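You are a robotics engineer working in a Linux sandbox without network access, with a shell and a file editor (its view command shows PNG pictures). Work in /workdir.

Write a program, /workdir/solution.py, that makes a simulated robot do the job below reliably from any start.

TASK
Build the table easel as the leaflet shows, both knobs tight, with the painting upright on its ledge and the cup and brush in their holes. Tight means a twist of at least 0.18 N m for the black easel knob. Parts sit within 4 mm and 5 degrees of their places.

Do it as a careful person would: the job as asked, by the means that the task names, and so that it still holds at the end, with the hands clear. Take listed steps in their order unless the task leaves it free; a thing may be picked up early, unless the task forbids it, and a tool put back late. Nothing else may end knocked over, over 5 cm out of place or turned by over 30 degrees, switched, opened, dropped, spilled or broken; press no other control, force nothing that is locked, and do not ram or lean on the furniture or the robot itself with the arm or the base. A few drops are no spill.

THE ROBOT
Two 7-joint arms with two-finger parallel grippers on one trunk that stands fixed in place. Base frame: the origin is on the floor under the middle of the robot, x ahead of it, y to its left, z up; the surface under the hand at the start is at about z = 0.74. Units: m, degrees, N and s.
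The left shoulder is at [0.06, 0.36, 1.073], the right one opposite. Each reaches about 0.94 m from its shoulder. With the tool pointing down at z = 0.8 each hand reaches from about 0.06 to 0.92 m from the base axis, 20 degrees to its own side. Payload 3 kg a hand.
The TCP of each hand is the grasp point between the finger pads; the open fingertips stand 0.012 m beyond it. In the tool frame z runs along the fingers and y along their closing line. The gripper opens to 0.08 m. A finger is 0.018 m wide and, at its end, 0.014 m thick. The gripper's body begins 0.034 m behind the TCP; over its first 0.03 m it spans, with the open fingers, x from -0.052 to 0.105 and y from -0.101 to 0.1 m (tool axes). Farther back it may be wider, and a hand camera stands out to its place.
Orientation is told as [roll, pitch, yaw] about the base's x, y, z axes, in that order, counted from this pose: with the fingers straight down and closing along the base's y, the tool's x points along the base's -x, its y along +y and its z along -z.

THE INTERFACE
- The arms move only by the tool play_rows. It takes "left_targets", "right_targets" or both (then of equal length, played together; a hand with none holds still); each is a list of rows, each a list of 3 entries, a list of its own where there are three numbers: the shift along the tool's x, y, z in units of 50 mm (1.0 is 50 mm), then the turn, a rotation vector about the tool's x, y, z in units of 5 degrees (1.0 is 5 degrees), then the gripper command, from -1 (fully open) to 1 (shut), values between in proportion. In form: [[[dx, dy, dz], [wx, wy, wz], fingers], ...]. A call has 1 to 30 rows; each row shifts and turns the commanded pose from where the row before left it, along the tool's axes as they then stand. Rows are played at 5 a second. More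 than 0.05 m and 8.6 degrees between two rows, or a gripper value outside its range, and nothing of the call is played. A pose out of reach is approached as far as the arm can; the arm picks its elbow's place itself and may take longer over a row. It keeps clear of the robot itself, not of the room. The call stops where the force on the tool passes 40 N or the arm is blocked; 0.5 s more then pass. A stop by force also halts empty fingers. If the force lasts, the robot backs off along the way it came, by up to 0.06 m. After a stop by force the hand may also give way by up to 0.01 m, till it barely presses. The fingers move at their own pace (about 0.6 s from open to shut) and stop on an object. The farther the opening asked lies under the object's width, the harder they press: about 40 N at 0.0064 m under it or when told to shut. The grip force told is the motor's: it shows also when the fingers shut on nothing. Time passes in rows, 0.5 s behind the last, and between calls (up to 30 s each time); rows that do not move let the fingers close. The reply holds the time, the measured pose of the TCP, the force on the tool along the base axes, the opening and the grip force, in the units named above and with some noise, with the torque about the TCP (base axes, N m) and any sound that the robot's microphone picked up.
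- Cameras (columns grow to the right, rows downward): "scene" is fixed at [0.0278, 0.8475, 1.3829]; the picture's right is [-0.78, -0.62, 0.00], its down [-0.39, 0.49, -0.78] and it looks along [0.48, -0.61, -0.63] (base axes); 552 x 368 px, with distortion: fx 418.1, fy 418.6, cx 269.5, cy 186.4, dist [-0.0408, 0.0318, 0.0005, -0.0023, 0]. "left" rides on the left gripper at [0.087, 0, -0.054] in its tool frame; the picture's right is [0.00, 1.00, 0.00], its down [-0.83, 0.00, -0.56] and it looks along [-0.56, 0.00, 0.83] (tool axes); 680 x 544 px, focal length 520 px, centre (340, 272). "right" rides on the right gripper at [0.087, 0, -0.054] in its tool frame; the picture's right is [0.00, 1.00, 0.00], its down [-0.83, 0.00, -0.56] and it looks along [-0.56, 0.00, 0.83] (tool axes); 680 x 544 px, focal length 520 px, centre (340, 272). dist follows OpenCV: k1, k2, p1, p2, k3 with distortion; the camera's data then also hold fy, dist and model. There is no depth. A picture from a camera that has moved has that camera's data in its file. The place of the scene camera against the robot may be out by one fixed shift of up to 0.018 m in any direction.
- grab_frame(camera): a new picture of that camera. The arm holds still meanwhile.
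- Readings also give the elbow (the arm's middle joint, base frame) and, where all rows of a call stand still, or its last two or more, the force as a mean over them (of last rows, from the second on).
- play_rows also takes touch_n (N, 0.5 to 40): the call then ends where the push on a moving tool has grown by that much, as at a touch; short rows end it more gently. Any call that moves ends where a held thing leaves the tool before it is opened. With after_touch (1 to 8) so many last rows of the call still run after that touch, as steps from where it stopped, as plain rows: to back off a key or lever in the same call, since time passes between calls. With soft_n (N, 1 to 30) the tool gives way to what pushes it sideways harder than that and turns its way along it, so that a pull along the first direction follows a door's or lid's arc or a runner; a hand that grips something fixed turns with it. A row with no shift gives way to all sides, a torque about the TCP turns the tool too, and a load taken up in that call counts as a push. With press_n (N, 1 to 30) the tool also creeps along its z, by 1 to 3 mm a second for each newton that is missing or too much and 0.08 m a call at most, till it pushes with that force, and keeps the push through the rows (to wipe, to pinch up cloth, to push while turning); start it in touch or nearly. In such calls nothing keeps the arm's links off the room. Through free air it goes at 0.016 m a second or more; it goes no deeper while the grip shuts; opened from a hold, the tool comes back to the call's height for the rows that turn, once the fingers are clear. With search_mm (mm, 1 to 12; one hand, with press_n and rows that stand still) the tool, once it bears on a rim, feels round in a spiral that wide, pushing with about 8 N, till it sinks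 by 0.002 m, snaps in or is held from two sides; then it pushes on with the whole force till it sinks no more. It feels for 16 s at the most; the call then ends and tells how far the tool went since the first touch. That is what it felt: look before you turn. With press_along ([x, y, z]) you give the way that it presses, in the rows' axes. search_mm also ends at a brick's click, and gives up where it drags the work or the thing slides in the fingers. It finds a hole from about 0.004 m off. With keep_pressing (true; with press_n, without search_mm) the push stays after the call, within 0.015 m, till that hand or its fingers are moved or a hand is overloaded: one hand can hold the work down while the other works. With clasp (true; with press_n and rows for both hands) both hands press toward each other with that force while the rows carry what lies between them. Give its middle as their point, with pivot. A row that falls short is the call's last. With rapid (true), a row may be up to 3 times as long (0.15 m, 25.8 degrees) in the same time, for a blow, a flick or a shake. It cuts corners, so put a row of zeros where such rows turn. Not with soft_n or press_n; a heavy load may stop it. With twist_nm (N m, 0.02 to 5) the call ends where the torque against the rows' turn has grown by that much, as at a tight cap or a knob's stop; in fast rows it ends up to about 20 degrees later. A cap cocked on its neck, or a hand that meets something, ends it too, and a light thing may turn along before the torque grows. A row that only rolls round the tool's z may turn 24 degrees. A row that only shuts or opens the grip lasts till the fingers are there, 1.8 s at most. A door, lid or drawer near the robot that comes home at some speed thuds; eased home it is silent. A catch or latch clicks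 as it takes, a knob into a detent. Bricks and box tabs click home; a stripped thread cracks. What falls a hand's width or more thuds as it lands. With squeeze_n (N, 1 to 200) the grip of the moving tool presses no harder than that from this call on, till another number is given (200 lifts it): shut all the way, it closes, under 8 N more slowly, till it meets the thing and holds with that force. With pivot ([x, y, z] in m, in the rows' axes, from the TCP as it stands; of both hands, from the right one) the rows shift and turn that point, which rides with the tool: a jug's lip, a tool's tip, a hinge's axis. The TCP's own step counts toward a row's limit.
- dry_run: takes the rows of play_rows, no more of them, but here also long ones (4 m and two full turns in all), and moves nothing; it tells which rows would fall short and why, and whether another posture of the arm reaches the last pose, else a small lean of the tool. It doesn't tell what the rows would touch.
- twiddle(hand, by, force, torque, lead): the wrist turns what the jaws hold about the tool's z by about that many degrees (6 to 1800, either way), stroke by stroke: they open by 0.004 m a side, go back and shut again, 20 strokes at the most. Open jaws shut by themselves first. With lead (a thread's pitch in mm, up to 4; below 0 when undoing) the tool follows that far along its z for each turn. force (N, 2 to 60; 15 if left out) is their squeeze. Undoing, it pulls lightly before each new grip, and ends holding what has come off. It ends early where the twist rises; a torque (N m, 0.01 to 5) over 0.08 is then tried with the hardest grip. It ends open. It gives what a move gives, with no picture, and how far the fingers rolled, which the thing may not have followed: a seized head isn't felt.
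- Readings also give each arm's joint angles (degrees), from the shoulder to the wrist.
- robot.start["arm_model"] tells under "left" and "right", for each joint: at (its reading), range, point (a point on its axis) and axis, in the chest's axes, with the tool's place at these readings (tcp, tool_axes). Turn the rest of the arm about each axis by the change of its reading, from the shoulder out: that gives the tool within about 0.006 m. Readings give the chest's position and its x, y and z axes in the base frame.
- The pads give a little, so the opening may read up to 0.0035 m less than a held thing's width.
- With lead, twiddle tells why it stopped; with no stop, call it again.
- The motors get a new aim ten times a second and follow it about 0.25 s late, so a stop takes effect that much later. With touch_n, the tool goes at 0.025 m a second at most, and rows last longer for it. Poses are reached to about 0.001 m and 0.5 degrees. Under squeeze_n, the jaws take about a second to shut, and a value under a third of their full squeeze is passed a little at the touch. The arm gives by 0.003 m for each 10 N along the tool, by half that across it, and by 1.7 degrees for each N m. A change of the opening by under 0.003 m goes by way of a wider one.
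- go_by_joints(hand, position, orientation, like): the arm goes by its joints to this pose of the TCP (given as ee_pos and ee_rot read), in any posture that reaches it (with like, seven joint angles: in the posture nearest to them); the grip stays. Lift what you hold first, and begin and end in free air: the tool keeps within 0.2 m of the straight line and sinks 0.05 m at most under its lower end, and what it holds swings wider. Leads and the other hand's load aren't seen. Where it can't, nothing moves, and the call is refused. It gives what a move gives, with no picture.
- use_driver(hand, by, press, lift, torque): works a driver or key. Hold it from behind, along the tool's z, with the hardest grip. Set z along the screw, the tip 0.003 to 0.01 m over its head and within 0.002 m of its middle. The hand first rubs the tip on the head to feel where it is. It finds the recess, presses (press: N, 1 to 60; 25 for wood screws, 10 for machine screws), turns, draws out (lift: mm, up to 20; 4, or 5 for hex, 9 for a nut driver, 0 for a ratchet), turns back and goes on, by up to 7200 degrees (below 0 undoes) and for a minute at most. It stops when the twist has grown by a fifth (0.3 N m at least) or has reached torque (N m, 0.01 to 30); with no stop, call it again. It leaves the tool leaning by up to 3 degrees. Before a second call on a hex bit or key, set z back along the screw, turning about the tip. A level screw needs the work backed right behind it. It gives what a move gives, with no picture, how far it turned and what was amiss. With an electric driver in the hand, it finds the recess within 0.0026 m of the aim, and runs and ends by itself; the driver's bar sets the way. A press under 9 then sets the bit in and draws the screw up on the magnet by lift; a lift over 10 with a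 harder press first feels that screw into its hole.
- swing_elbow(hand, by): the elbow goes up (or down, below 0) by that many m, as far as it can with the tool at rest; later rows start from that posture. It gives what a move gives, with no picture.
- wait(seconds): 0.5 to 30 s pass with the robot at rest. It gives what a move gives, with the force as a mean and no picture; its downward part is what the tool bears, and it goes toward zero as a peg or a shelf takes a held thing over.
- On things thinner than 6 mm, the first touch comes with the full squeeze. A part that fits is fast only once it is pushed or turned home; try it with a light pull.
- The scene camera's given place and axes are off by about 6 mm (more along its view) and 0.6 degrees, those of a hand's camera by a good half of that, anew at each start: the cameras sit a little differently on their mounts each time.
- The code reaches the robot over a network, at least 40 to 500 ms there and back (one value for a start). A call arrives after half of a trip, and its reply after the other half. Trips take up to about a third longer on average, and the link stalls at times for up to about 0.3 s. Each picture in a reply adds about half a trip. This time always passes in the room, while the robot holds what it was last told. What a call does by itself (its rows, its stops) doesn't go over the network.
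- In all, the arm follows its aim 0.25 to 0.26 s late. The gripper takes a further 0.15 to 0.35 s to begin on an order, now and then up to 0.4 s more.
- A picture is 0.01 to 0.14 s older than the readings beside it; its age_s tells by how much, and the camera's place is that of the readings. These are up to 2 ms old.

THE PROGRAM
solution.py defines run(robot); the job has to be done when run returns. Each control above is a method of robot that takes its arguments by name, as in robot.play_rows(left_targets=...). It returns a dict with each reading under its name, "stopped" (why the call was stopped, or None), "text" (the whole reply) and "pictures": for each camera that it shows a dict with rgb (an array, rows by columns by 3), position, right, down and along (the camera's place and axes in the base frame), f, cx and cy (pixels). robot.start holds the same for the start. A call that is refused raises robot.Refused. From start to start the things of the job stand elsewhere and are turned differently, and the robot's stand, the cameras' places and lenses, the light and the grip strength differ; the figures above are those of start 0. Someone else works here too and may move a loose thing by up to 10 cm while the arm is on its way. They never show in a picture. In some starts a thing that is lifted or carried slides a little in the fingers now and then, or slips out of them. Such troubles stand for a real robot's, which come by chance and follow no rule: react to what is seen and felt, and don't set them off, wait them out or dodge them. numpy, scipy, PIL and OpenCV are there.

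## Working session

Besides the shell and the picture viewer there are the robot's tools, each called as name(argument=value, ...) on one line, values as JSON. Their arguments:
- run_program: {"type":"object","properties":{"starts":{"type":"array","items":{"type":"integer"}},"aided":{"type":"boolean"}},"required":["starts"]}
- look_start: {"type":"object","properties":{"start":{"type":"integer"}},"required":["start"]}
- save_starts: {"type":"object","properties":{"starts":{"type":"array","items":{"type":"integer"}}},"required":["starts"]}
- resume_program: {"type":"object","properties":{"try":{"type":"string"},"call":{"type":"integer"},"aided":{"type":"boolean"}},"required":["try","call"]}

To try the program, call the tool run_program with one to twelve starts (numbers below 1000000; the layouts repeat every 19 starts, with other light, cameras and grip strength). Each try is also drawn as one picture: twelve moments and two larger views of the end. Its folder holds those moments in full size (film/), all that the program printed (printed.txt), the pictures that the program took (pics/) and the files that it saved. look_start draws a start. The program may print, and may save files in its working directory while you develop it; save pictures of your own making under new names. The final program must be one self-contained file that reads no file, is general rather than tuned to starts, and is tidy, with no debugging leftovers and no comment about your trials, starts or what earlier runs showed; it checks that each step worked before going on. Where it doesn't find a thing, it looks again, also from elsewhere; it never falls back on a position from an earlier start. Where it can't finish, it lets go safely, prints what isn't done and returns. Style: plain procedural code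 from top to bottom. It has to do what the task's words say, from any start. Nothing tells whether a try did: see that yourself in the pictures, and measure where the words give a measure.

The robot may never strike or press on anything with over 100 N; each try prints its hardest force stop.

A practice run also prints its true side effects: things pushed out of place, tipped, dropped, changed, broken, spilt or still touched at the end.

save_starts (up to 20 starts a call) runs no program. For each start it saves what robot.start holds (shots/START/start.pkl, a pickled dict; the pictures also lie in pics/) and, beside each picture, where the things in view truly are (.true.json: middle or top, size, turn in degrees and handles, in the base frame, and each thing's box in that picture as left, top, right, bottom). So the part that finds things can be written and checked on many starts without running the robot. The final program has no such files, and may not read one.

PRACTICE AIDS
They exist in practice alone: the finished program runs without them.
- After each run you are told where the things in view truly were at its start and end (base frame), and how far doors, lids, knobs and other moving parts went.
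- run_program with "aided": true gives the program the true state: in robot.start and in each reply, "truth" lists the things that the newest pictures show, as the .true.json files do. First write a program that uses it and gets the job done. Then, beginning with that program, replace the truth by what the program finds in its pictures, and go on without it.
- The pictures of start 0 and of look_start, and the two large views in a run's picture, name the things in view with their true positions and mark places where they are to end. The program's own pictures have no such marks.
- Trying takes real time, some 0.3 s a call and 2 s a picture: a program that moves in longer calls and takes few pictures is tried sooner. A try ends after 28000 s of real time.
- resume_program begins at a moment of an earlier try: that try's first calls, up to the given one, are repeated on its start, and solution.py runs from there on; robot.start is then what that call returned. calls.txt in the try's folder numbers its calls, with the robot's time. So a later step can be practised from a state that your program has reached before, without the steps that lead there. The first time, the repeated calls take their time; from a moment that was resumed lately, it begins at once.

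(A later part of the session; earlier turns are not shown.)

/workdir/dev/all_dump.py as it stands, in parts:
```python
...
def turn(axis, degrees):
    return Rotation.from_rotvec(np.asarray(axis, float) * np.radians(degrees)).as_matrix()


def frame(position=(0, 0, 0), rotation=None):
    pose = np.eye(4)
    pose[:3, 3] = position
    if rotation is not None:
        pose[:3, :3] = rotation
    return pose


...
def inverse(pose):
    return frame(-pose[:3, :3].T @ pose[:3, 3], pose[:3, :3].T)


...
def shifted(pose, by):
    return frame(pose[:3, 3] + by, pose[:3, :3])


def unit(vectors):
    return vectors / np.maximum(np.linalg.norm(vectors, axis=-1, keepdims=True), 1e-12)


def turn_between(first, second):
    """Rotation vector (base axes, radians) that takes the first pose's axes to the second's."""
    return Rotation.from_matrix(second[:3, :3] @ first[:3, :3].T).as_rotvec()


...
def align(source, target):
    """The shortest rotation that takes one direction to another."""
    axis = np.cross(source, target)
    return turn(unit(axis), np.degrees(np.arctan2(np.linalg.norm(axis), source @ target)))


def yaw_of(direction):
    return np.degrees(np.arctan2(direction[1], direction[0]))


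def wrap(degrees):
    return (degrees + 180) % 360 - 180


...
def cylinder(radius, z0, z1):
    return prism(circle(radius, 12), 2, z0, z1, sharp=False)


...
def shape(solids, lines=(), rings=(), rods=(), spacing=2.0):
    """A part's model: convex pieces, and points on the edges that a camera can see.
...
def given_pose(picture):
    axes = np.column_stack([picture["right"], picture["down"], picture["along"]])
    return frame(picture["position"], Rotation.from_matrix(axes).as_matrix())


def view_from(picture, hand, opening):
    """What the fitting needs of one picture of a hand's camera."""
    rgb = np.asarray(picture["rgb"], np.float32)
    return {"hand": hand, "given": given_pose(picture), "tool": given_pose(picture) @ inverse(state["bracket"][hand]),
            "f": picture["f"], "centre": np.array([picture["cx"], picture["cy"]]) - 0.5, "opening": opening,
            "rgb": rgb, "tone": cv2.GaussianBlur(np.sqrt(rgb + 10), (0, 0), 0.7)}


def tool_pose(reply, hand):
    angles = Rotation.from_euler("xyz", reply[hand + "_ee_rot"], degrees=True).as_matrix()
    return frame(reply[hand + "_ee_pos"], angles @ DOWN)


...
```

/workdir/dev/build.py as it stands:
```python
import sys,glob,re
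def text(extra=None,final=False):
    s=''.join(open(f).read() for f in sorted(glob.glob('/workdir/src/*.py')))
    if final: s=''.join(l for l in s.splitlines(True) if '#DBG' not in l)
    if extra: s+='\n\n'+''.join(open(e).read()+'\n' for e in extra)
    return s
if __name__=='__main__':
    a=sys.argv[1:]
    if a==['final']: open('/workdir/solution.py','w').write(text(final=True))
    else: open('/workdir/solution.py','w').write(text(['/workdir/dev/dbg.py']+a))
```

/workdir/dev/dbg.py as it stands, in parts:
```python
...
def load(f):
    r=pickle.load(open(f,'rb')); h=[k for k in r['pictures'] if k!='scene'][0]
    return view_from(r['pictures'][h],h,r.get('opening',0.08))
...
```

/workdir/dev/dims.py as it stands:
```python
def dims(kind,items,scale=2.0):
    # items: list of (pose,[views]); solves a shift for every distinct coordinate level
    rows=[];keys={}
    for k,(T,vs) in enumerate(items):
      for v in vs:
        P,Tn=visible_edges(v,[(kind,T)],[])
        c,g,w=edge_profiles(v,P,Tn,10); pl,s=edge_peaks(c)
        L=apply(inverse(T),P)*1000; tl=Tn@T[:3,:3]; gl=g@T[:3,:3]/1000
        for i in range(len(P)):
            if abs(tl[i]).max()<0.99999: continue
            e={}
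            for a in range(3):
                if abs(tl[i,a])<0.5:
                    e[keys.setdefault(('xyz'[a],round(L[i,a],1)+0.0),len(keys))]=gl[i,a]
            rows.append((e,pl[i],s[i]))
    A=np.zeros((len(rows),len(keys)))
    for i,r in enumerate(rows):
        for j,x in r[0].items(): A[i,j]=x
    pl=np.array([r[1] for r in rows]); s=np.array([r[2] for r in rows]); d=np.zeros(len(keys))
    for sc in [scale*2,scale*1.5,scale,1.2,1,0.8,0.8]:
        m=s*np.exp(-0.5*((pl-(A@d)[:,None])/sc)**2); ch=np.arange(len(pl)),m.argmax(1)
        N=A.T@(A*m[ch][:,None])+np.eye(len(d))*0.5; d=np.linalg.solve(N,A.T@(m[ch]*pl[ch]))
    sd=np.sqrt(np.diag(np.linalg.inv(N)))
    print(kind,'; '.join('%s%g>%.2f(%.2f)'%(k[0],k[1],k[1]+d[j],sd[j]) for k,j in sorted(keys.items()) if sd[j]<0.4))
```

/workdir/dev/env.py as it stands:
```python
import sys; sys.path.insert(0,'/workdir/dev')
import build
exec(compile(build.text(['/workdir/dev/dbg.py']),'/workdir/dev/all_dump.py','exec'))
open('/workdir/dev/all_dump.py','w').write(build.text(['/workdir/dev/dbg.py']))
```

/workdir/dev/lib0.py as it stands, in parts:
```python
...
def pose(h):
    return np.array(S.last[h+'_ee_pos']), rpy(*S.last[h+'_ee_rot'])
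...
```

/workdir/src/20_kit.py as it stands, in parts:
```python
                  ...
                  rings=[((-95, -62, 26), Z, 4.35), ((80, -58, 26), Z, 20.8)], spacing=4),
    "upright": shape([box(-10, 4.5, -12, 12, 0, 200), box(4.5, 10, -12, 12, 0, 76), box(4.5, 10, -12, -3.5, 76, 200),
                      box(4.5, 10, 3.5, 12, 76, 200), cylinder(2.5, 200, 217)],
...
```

View /workdir/dev/a.png

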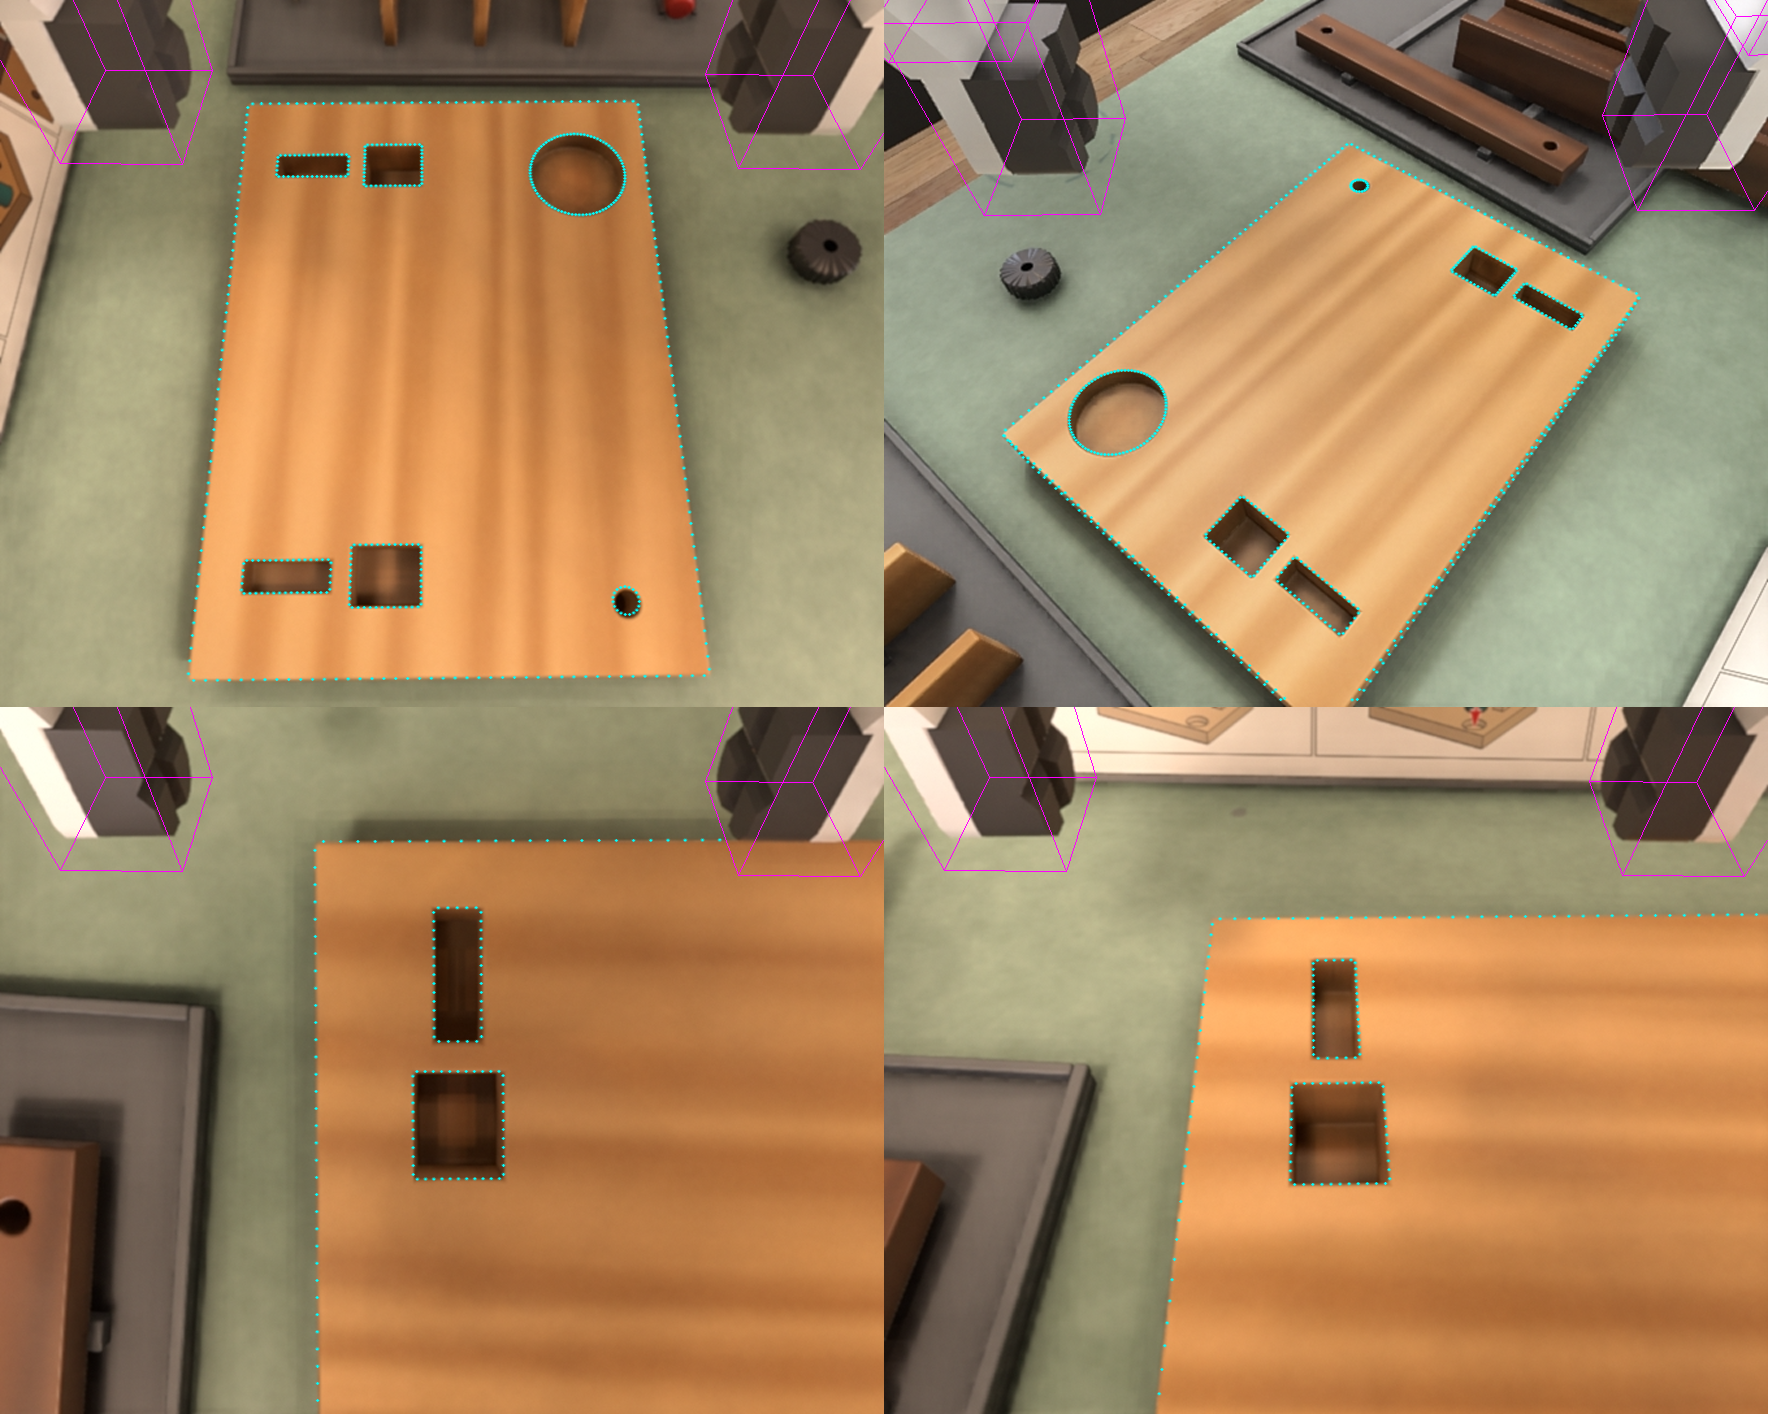

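View /workdir/dev/b.png

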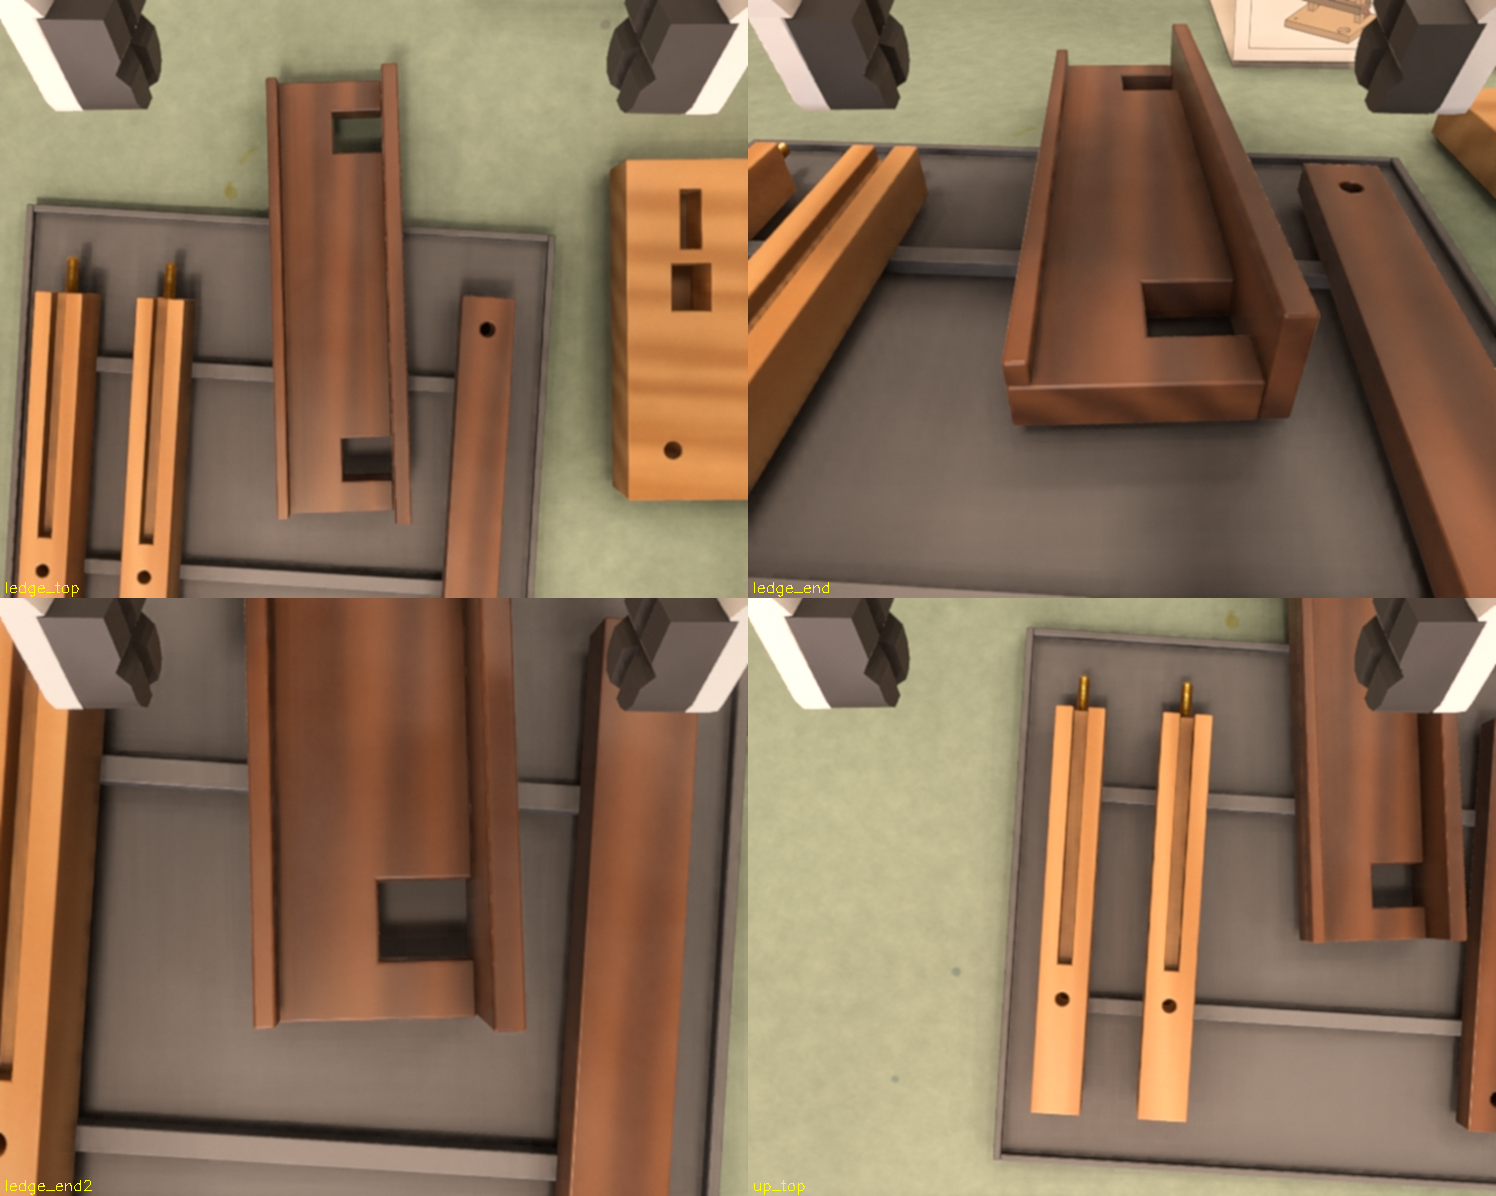

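```bash
cd /workdir; python3 - <<'E'
s=open('src/20_kit.py').read()
a=s.index('    "upright"'); b=s.index('    "brace"')
s=s[:a]+'''    "upright": shape([box(-10, 4.5, -12, 12, 0, 198), box(4.5, 10, -12, 12, 0, 73), box(4.5, 10, -12, -3.65, 73, 198),
                      box(4.5, 10, 3.65, 12, 73, 198), cylinder(2.5, 198, 217)],
                     rings=[((x, 0, 56), X, 3.4) for x in (-10, 10)], rods=[(199, 215, 2.5, 2.5)], spacing=2.5),
'''+s[b:]
a=s.index('    "ledge"'); b=s.index('    "slat"')
s=s[:a]+'''    "ledge": shape([box(-112, 112, -46, -13, 0, 13), box(-74, 74, -13, 13, 0, 13), box(-112, -96, -13, 13, 0, 13),
                    box(96, 112, -13, 13, 0, 13), box(-112, 112, 13, 21, 0, 34), box(-112, 112, -46, -40, 13, 21)], spacing=3),
'''+s[b:]
open('src/20_kit.py','w').write(s)
E
cd dev; sed -i 's/^        c,g,w=edge_profiles(v,P,Tn,10)/        if not len(P): continue\n&/' dims.py; rm a.png b.png; python3 t_dim.py
```

```text
upright [ 407.36  602.1   762.11 -101.1   -89.81  -81.93] 0.88
upright [ 410.18  654.08  761.63  -74.4   -89.61 -108.74] 0.94
upright x-10>-9.70(0.06); x4.5>4.53(0.07); x10>9.95(0.03); y-12>-11.94(0.02); y-3.7>-3.69(0.03); y-3.6>-3.55(0.03); y-2.5>-2.36(0.11); y2.4>2.46(0.27); y2.5>2.48(0.12); y3.6>3.55(0.03); y3.7>3.82(0.03); y12>11.96(0.02); z0>0.18(0.05); z52.6>52.51(0.15); z59.4>59.15(0.19); z73>72.69(0.08); z198>197.97(0.05)
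ledge [ 607.69  489.    751.96    0.4    -1.32 -178.06] 0.78
ledge x-112>-111.84(0.12); x-96>-95.89(0.15); x-74>-73.97(0.20); x74>73.96(0.06); x96>96.36(0.07); x112>111.80(0.04); y-46>-45.62(0.03); y-40>-40.00(0.03); y-13>-12.97(0.06); y13>13.05(0.03); y21>20.69(0.04); z0>-0.12(0.09); z13>12.61(0.06); z21>21.65(0.06); z34>34.20(0.06)
rail [503.13 428.27 751.8   -0.17  -0.38  -2.93] 0.84
rail x-104>-104.06(0.22); x81>82.99(0.28); x89>90.72(0.27); x104>104.02(0.06); y-14>-13.72(0.03); y-4>-3.59(0.26); y4>3.00(0.32); y14>13.72(0.03); z0>-0.26(0.07); z12>11.34(0.04)
slat [531.58 -13.39 746.85   0.78  -0.25 -89.98] 0.77
slat [576.34 -13.21 746.85   0.87  -0.14 -89.88] 0.78
slat [621.21 -13.54 746.67   0.67  -0.34 -90.26] 0.8
slat x-80>-79.32(0.08); x80>80.05(0.03); y-3>-3.26(0.02); y3>2.77(0.03); z0>0.90(0.06); z39>39.11(0.02)
brace [ 534.68 -128.45  758.72    0.19    0.06  -89.83] 0.5
brace [ 533.05 -173.46  759.3     0.24   -0.3   -91.23] 0.57
brace x-5>-4.81(0.03); x5>4.80(0.03); y0>-0.16(0.04); y8>8.50(0.22); y10>10.85(0.11); y38>38.58(0.20); y45>44.20(0.11); z-12>-13.07(0.15); z0>2.05(0.12); z8>9.63(0.27); z35>35.20(0.07)
peg [475.81  26.68 753.85  90.14   0.     0.09] 0.8
peg [475.8  -53.2  753.95 -90.02  -0.    -0.27] 0.77
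painting [670.87 -13.84 745.69  -0.19  -0.28 -90.01] 0.64
painting x-52.5>-52.23(0.11); x52.5>52.78(0.05); y-2>-1.88(0.10); y2>1.42(0.10); z0>-0.15(0.10); z150>151.34(0.12)
brush [ 660.59 -158.72  746.      0.24   -0.21  -90.  ] 0.69
cup [ 467.18 -172.4   747.23   -0.5    -0.1   -90.  ] 0.63
knob [346.   -58.57 739.8   -0.02   0.06 -90.  ] 0.7
```

View /workdir/dev/b.png

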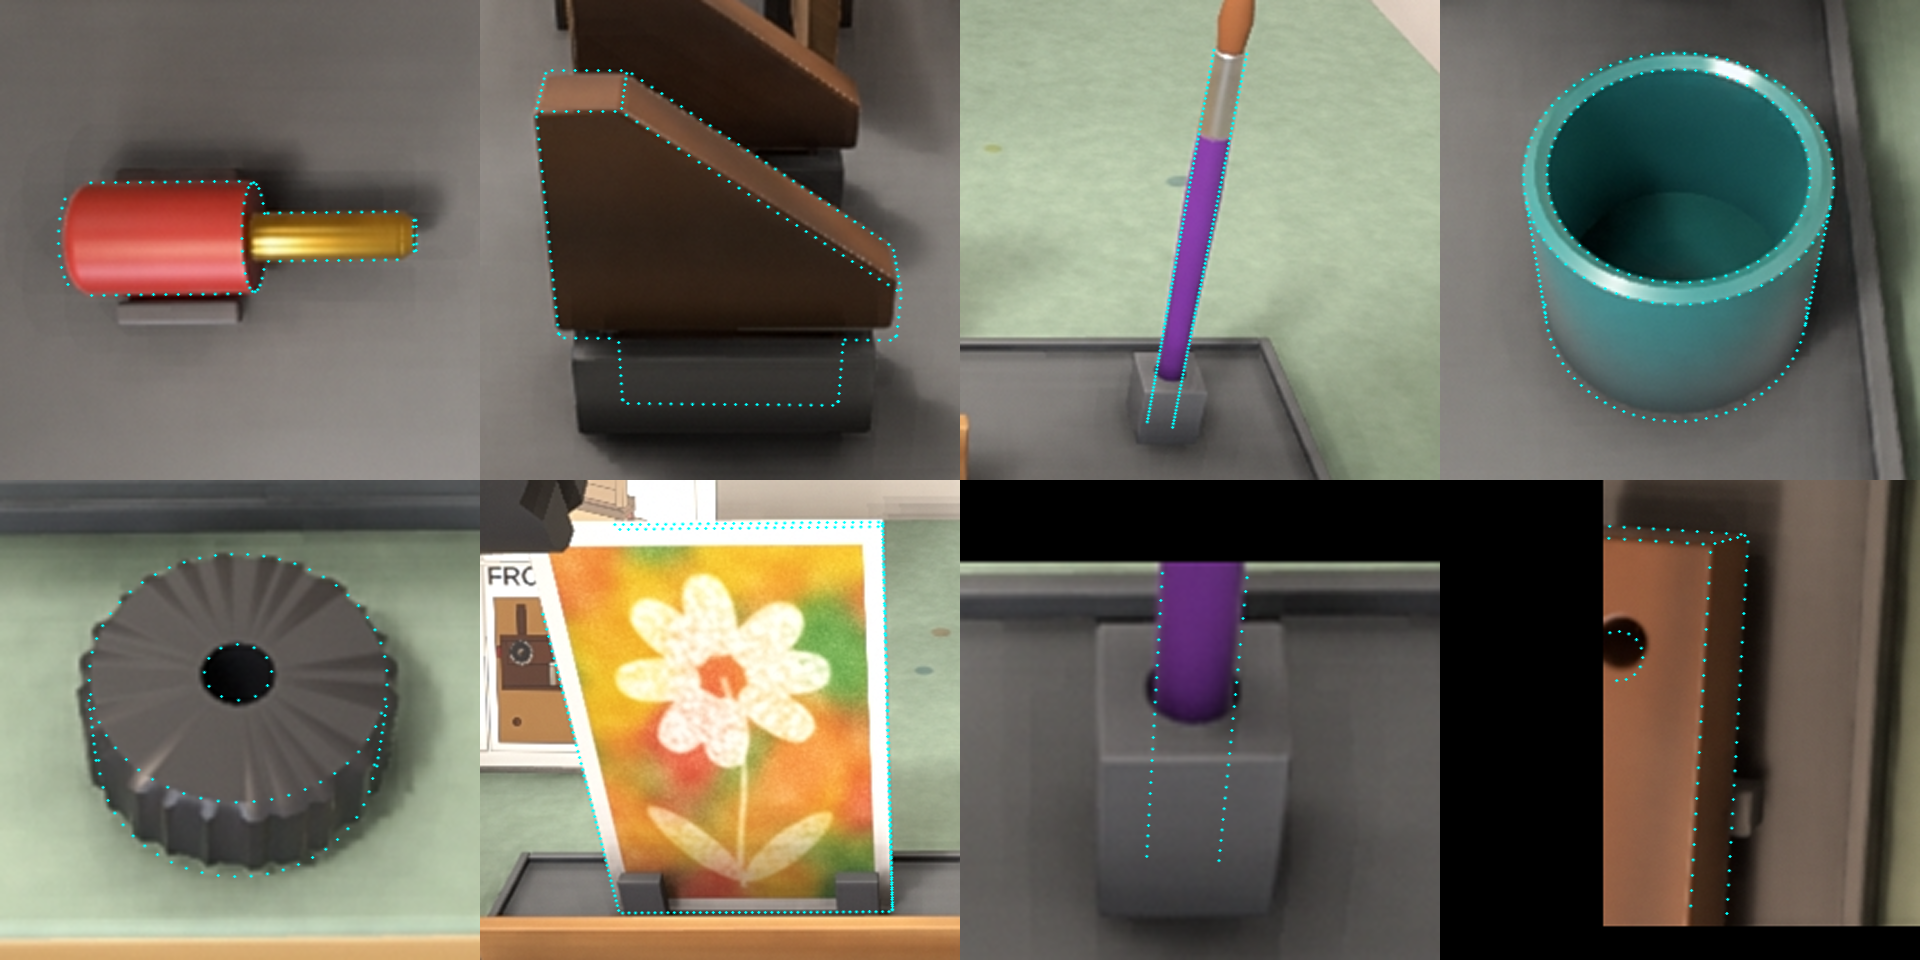

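```bash
cd /workdir; cat > src/40_motion.py <<'E'

# ---------------------------------------------------------------- moving

def call(name, **arguments):
    reply = getattr(state["robot"], name)(**arguments)
    state["read"].update(reply)
    note_call(name, arguments, reply)  #DBG
    return reply


def tool(hand):
    return tool_pose(state["read"], hand)


def opening(hand):
    return state["read"][hand + "_grip_width"]


def joints(hand):
    return np.array(state["read"][hand + "_joint angles"], float)


def posed(position, spin=0.0, lean=(0, 0, 0)):
    """A tool pose: fingers down, spun about the vertical, then leaned by a rotation vector (degrees)."""
    return frame(position, turn(lean, 1) @ turn(Z, spin) @ DOWN)


def spin_and_lean(pose):
    lean = align(-Z, pose[:3, 2])
    return yaw_of(lean.T @ -pose[:3, 0]), np.degrees(Rotation.from_matrix(lean).as_rotvec())


def line(start, end, step=0.04, angle=7.0, laps=0):
    """Poses from start (left out) to end; laps adds full turns to the spin."""
    (spin0, lean0), (spin1, lean1) = spin_and_lean(start), spin_and_lean(end)
    spin = wrap(spin1 - spin0) + 360 * laps
    shift = end[:3, 3] - start[:3, 3]
    count = int(np.ceil(max(np.linalg.norm(shift) / step, np.hypot(abs(spin), 1.2 * np.linalg.norm(lean1 - lean0)) / angle, 1e-6)))
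    return [posed(start[:3, 3] + t * shift, spin0 + t * spin, lean0 + t * (lean1 - lean0)) for t in np.arange(1, count + 1) / count]


def rows_to(hand, poses):
    rows = []
    for before, after in zip([state["aim"][hand]] + poses, poses):
        step = inverse(before) @ after
        rows.append([(step[:3, 3] / 0.05).tolist(), (np.degrees(turn_between(np.eye(4), step)) / 5).tolist(), state["grip"][hand]])
    return rows


def play(hand, poses, **options):
    """Plays a list of poses; returns why the arm stopped early, or None."""
    for first in range(0, len(poses), 30):
        part = poses[first:first + 30]
        reply = call("play_rows", **{hand + "_targets": rows_to(hand, part)}, **options)
        if reply["stopped"]:
            state["aim"][hand] = aim_after_stop(hand, [state["aim"][hand]] + part, reply["stopped"])
            return reply["stopped"]
        state["aim"][hand] = part[-1]
    return None


def aim_after_stop(hand, poses, reason):
    if "on the row's line" not in reason:
        return tool(hand)
    nearest = min(poses, key=lambda pose: gap(pose, tool(hand))[0])
    way = unit(poses[-1][:3, 3] - poses[0][:3, 3])
    return shifted(nearest, way * (way @ (tool(hand)[:3, 3] - nearest[:3, 3])))


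def move(hand, end, step=0.04, angle=7.0, **options):
    return play(hand, line(state["aim"][hand], end, step, angle), **options)


def nudge(hand, by, step=0.02, **options):
    return move(hand, shifted(state["aim"][hand], by), step, **options)


def set_grip(hand, width, **options):
    state["grip"][hand] = float(np.clip(1 - width / 0.04, -1, 1))
    return play(hand, [state["aim"][hand]], **options)


def look(hand):
    view = view_from(call("grab_frame", camera=hand)["pictures"][hand], hand, opening(hand))
    keep_view(view)  #DBG
    return view


def eye_pose(hand, target, distance, spin, lean):
    """The tool pose that puts a point in the middle of the hand's picture."""
    camera = posed((0, 0, 0), spin, lean) @ state["bracket"][hand]
    return posed(target - camera[:3, 3] - distance * camera[:3, 2], spin, lean)


def start_up(robot):
    state.update(robot=robot, read=dict(robot.start), mount={hand: np.eye(4) for hand in HANDS}, grip={hand: -1.0 for hand in HANDS})
    state["aim"] = {hand: tool(hand) for hand in HANDS}
    state["bracket"] = {hand: inverse(tool(hand)) @ given_pose(robot.start["pictures"][hand]) for hand in HANDS}

E
cat >> dev/dbg.py <<'E'
DBG={'n':0,'v':0}
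def note_call(name,arguments,reply):
    DBG['n']+=1
def keep_view(view):
    DBG['v']+=1; view['id']=DBG['v']
    d={k:v for k,v in view.items() if k not in('rgb','tone')}; d['rgb']=view['rgb'].astype(np.uint8); d['bracket']=state['bracket']; d['mount']=dict(state['mount']); d['call']=DBG['n']
    d['things']={k:dict(v) for k,v in state.get('things',{}).items()}
    pickle.dump(d,open('v%03d.pkl'%DBG['v'],'wb'))
def loadv(f,mount=False):
    d=pickle.load(open(f,'rb')); d['rgb']=d['rgb'].astype(np.float32); d['tone']=cv2.GaussianBlur(np.sqrt(d['rgb']+10),(0,0),0.7); state['bracket']=d['bracket']
    if mount: state['mount']=dict(d['mount'])
    return d
E
cat > dev/x_survey.py <<'E'
def run(robot):
    start_up(robot)
    for hand in HANDS: nudge(hand,Z*(1.17-tool(hand)[2,3]),0.045)
    move('right',posed((0.45,-0.45,1.2)))
    for hand,ys in (('left',(0.20,0.58)),('right',(-0.36,-0.03))):
        for (x,y,z,lean) in [(0.46,ys[0],1.22,26),(0.60,ys[0]+0.05,1.19,22),(0.58,ys[1]-0.05,1.19,22),(0.46,ys[1],1.22,26)]:
            move(hand,posed((x,y,z),0,Y*lean)); look(hand); print(tool(hand)[:3,3]*1000,joints(hand))
E
python3 dev/build.py dev/x_survey.py
```

```text
(no output)
```

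run_program(starts=[1,2,3,10])

```text
start 1: the program ran to its end; ended at 20 s after 19 calls; force stops 0; side effects: none; picture: runs/008_start1/film.png
truly, at the start (base frame, m): easel base middle [0.559, 0.178, 0.753], turned 1.0 degrees; easel upright middle [0.624, 0.606, 0.762], turned 10.0 degrees; easel brace middle [0.655, -0.18, 0.77], turned -90.0 degrees; red ledge peg middle [0.574, -0.024, 0.753], turned 0.0 degrees; easel upright middle [0.622, 0.554, 0.762], turned 10.0 degrees; easel brace middle [0.655, -0.225, 0.77], turned -90.0 degrees; red ledge peg middle [0.574, -0.106, 0.753], turned -180.0 degrees; easel ledge middle [0.615, 0.477, 0.769], turned 178.0 degrees; easel slat middle [0.63, -0.065, 0.765], turned -90.0 degrees; easel slat middle [0.675, -0.065, 0.765], turned -90.0 degrees; easel slat middle [0.72, -0.065, 0.765], turned -90.0 degrees; easel top rail middle [0.634, 0.337, 0.751], turned -2.0 degrees; flower painting middle [0.77, -0.065, 0.821], turned -90.0 degrees; teal dipper middle [0.5, -0.169, 0.763], turned 71.0 degrees; purple brush middle [0.76, -0.21, 0.823], turned -90.0 degrees; black easel knob middle [0.581, -0.242, 0.753], turned 22.0 degrees
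truly, at the end (base frame, m): easel base middle [0.559, 0.178, 0.753], turned 1.0 degrees; easel upright middle [0.624, 0.606, 0.762], turned 10.0 degrees; easel brace middle [0.655, -0.18, 0.77], turned -90.0 degrees; red ledge peg middle [0.574, -0.024, 0.753], turned 0.0 degrees; easel upright middle [0.622, 0.554, 0.762], turned 10.0 degrees; easel brace middle [0.655, -0.225, 0.77], turned -90.0 degrees; red ledge peg middle [0.574, -0.106, 0.753], turned -180.0 degrees; easel ledge middle [0.615, 0.477, 0.769], turned 178.0 degrees; easel slat middle [0.63, -0.065, 0.765], turned -90.0 degrees; easel slat middle [0.675, -0.065, 0.765], turned -90.0 degrees; easel slat middle [0.72, -0.065, 0.765], turned -90.0 degrees; easel top rail middle [0.634, 0.337, 0.751], turned -2.0 degrees; flower painting middle [0.77, -0.065, 0.821], turned -90.0 degrees; teal dipper middle [0.5, -0.169, 0.763], turned 71.0 degrees; purple brush middle [0.76, -0.21, 0.823], turned -90.0 degrees; black easel knob middle [0.581, -0.242, 0.753], turned 22.0 degrees
[ 459.8  199.8 1219.8] [  9.3  -6.6   7.8 101.9   8.7 109.5  18.1]
[ 599.3  250.3 1190. ] [  6.   13.9   4.6  80.3   3.1 107.4  11.1]
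[ 579.5  530.3 1190.9] [ -9.9  12.7  -6.9  82.1  -4.7 106.3 -17.3]
[ 460.5  579.9 1219.9] [-13.1  -2.7 -10.2  97.6 -11.  108.9 -24.7]
[ 458.8 -359.9 1220.3] [  0.1 -11.2   0.  106.6  -0.1 110.3   0.1]
[ 598.1 -310.5 1190.5] [  2.5  12.1   2.4  82.6   1.3 107.2   5.2]
[ 578.9  -81.3 1189.9] [ 16.5  21.2  11.   70.6   6.  108.2  28.6]
[ 458.4  -29.9 1219.8] [ 20.    7.2  14.7  86.2  13.  108.2  36.5]

start 2: the program ran to its end; ended at 21 s after 19 calls; force stops 0; side effects: none; picture: runs/008_start2/film.png
truly, at the start (base frame, m): easel base middle [0.452, 0.136, 0.753], turned -5.0 degrees; easel upright middle [0.428, 0.552, 0.762], turned 9.0 degrees; easel brace middle [0.455, -0.23, 0.77], turned -90.0 degrees; red ledge peg middle [0.374, -0.074, 0.753], turned 0.0 degrees; easel upright middle [0.428, 0.5, 0.762], turned 9.0 degrees; easel brace middle [0.455, -0.275, 0.77], turned -90.0 degrees; red ledge peg middle [0.374, -0.156, 0.753], turned -180.0 degrees; easel ledge middle [0.425, 0.423, 0.769], turned -180.0 degrees; easel slat middle [0.43, -0.115, 0.765], turned -90.0 degrees; easel slat middle [0.475, -0.115, 0.765], turned -90.0 degrees; easel slat middle [0.52, -0.115, 0.765], turned -90.0 degrees; easel top rail middle [0.343, 0.335, 0.757], turned 167.0 degrees; flower painting middle [0.57, -0.115, 0.821], turned -90.0 degrees; teal dipper middle [0.596, -0.335, 0.757], turned -106.0 degrees; purple brush middle [0.56, -0.26, 0.823], turned -90.0 degrees; black easel knob middle [0.487, -0.003, 0.75], turned 11.0 degrees
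truly, at the end (base frame, m): easel base middle [0.452, 0.136, 0.753], turned -5.0 degrees; easel upright middle [0.428, 0.552, 0.762], turned 9.0 degrees; easel brace middle [0.455, -0.23, 0.77], turned -90.0 degrees; red ledge peg middle [0.374, -0.074, 0.753], turned 0.0 degrees; easel upright middle [0.428, 0.5, 0.762], turned 9.0 degrees; easel brace middle [0.455, -0.275, 0.77], turned -90.0 degrees; red ledge peg middle [0.374, -0.156, 0.753], turned -180.0 degrees; easel ledge middle [0.425, 0.423, 0.769], turned -180.0 degrees; easel slat middle [0.43, -0.115, 0.765], turned -90.0 degrees; easel slat middle [0.475, -0.115, 0.765], turned -90.0 degrees; easel slat middle [0.52, -0.115, 0.765], turned -90.0 degrees; easel top rail middle [0.343, 0.335, 0.757], turned 167.0 degrees; flower painting middle [0.57, -0.115, 0.821], turned -90.0 degrees; teal dipper middle [0.596, -0.335, 0.757], turned -106.0 degrees; purple brush middle [0.56, -0.26, 0.823], turned -90.0 degrees; black easel knob middle [0.487, -0.003, 0.75], turned 11.0 degrees
[ 460.5  200.4 1220.9] [ 11.2  -6.7   6.  101.9   8.4 109.2  18.2]
[ 599.4  252.6 1189.8] [  7.5  14.1   2.6  80.    3.3 107.9  10.4]
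[ 579.5  530.  1190.5] [ -8.3  12.8  -8.6  82.1  -4.6 106.5 -17.6]
[ 460.3  580.6 1220.3] [-11.5  -2.8 -11.8  97.8 -11.1 108.7 -24.6]
[ 460. -360. 1220.] [  0.6 -10.9  -0.5 106.3  -0.1 110.5  -0.1]
[ 599.3 -308.1 1189.7] [  3.1  12.7   2.   82.    1.4 107.6   5.2]
[ 579.3  -80.7 1190.4] [ 16.9  21.2  10.5  70.5   6.2 108.2  28.3]
[ 459.9  -31.  1219.9] [ 20.4   7.1  14.1  86.3  13.  108.   36.2]

start 3: the program ran to its end; ended at 27 s after 19 calls; force stops 0; side effects: none; picture: runs/008_start3/film.png
truly, at the start (base frame, m): easel base middle [0.548, 0.237, 0.753], turned -84.0 degrees; easel upright middle [0.449, 0.657, 0.762], turned 30.0 degrees; easel brace middle [0.513, -0.132, 0.77], turned -88.0 degrees; red ledge peg middle [0.426, 0.02, 0.753], turned 2.0 degrees; easel upright middle [0.451, 0.605, 0.762], turned 30.0 degrees; easel brace middle [0.515, -0.177, 0.77], turned -88.0 degrees; red ledge peg middle [0.429, -0.062, 0.753], turned -178.0 degrees; easel ledge middle [0.425, 0.754, 0.762], turned 164.0 degrees; easel slat middle [0.483, -0.018, 0.765], turned -88.0 degrees; easel slat middle [0.528, -0.017, 0.765], turned -88.0 degrees; easel slat middle [0.573, -0.015, 0.765], turned -88.0 degrees; easel top rail middle [0.452, 0.437, 0.758], turned 2.0 degrees; flower painting middle [0.623, -0.013, 0.821], turned -88.0 degrees; teal dipper middle [0.45, -0.141, 0.763], turned 132.0 degrees; purple brush middle [0.619, -0.158, 0.823], turned -88.0 degrees; black easel knob middle [0.392, 0.214, 0.747], turned -18.0 degrees
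truly, at the end (base frame, m): easel base middle [0.548, 0.237, 0.753], turned -84.0 degrees; easel upright middle [0.449, 0.657, 0.762], turned 30.0 degrees; easel brace middle [0.513, -0.132, 0.77], turned -88.0 degrees; red ledge peg middle [0.426, 0.02, 0.753], turned 2.0 degrees; easel upright middle [0.451, 0.605, 0.762], turned 30.0 degrees; easel brace middle [0.515, -0.177, 0.77], turned -88.0 degrees; red ledge peg middle [0.429, -0.062, 0.753], turned -178.0 degrees; easel ledge middle [0.425, 0.754, 0.762], turned 164.0 degrees; easel slat middle [0.483, -0.018, 0.765], turned -88.0 degrees; easel slat middle [0.528, -0.017, 0.765], turned -88.0 degrees; easel slat middle [0.573, -0.015, 0.765], turned -88.0 degrees; easel top rail middle [0.452, 0.437, 0.758], turned 2.0 degrees; flower painting middle [0.623, -0.013, 0.821], turned -88.0 degrees; teal dipper middle [0.45, -0.141, 0.763], turned 132.0 degrees; purple brush middle [0.619, -0.158, 0.823], turned -88.0 degrees; black easel knob middle [0.392, 0.214, 0.747], turned -18.0 degrees
[ 459.9  199.5 1219.3] [  8.8  -6.8   8.4 102.1   8.4 109.2  18.3]
[ 599.1  250.4 1191. ] [  5.6  13.9   5.2  80.3   2.7 107.5  11.2]
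[ 579.6  530.3 1190.4] [-10.2  12.6  -6.3  82.2  -5.  106.3 -17.2]
[ 460.7  581.  1220.8] [-13.6  -2.6  -9.7  97.5 -11.  108.8 -24.8]
[ 459.3 -360.7 1220.6] [  6.3 -11.1  -5.7 106.4  -0.7 110.4   1. ]
[ 598.8 -308.9 1189.9] [  7.8  12.4  -3.7  82.3   2.4 107.4   4.6]
[ 580.   -80.5 1189.9] [ 20.8  21.4   5.3  69.9   7.9 108.7  27.2]
[ 459.8  -29.9 1219. ] [ 24.9   7.    9.1  86.5  13.8 107.7  36.1]

start 10: the program ran to its end; ended at 22 s after 19 calls; force stops 0; side effects: none; picture: runs/008_start10/film.png
truly, at the start (base frame, m): easel base middle [0.389, 0.031, 0.753], turned -85.0 degrees; easel upright middle [0.488, 0.454, 0.762], turned 29.0 degrees; easel brace middle [0.505, -0.33, 0.77], turned -90.0 degrees; red ledge peg middle [0.424, -0.174, 0.753], turned 0.0 degrees; easel upright middle [0.498, 0.403, 0.762], turned 29.0 degrees; easel brace middle [0.505, -0.375, 0.77], turned -90.0 degrees; red ledge peg middle [0.424, -0.256, 0.753], turned -180.0 degrees; easel ledge middle [0.51, 0.326, 0.769], turned -169.0 degrees; easel slat middle [0.48, -0.215, 0.765], turned -90.0 degrees; easel slat middle [0.525, -0.215, 0.765], turned -90.0 degrees; easel slat middle [0.57, -0.215, 0.765], turned -90.0 degrees; easel top rail middle [0.612, 0.042, 0.746], turned -62.0 degrees; flower painting middle [0.62, -0.215, 0.821], turned -90.0 degrees; teal dipper middle [0.707, -0.34, 0.757], turned 94.0 degrees; purple brush middle [0.61, -0.36, 0.823], turned -90.0 degrees; black easel knob middle [0.407, -0.503, 0.747], turned -77.0 degrees
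truly, at the end (base frame, m): easel base middle [0.389, 0.031, 0.753], turned -85.0 degrees; easel upright middle [0.488, 0.454, 0.762], turned 29.0 degrees; easel brace middle [0.505, -0.33, 0.77], turned -90.0 degrees; red ledge peg middle [0.424, -0.174, 0.753], turned 0.0 degrees; easel upright middle [0.498, 0.403, 0.762], turned 29.0 degrees; easel brace middle [0.505, -0.375, 0.77], turned -90.0 degrees; red ledge peg middle [0.424, -0.256, 0.753], turned -180.0 degrees; easel ledge middle [0.51, 0.326, 0.769], turned -169.0 degrees; easel slat middle [0.48, -0.215, 0.765], turned -90.0 degrees; easel slat middle [0.525, -0.215, 0.765], turned -90.0 degrees; easel slat middle [0.57, -0.215, 0.765], turned -90.0 degrees; easel top rail middle [0.612, 0.042, 0.746], turned -62.0 degrees; flower painting middle [0.62, -0.215, 0.821], turned -90.0 degrees; teal dipper middle [0.707, -0.34, 0.757], turned 94.0 degrees; purple brush middle [0.61, -0.36, 0.823], turned -90.0 degrees; black easel knob middle [0.407, -0.503, 0.747], turned -77.0 degrees
[ 458.5  200.9 1220.1] [ 16.4  -7.1   1.  102.5   8.2 109.1  18.4]
[ 598.9  249.4 1191.6] [ 12.   14.   -2.4  79.9   4.4 107.9   9.9]
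[ 582.3  530.9 1191.9] [ -4.4  13.6 -13.3  81.   -3.5 106.8 -18.6]
[ 460.5  581.5 1219.3] [ -7.1  -2.7 -16.1  97.7 -11.3 108.6 -24.4]
[ 460.7 -359.2 1220.5] [ -3.  -10.7   2.8 106.1   0.4 110.6  -0.2]
[ 600.1 -309.8 1187.4] [ -0.1  12.7   5.5  82.3   0.9 107.3   5.4]
[ 578.3  -80.  1192. ] [ 14.5  21.6  13.8  69.9   5.2 108.7  29.1]
[ 460.3  -29.5 1220. ] [ 17.6   7.4  17.2  86.1  12.8 107.8  37. ]
```

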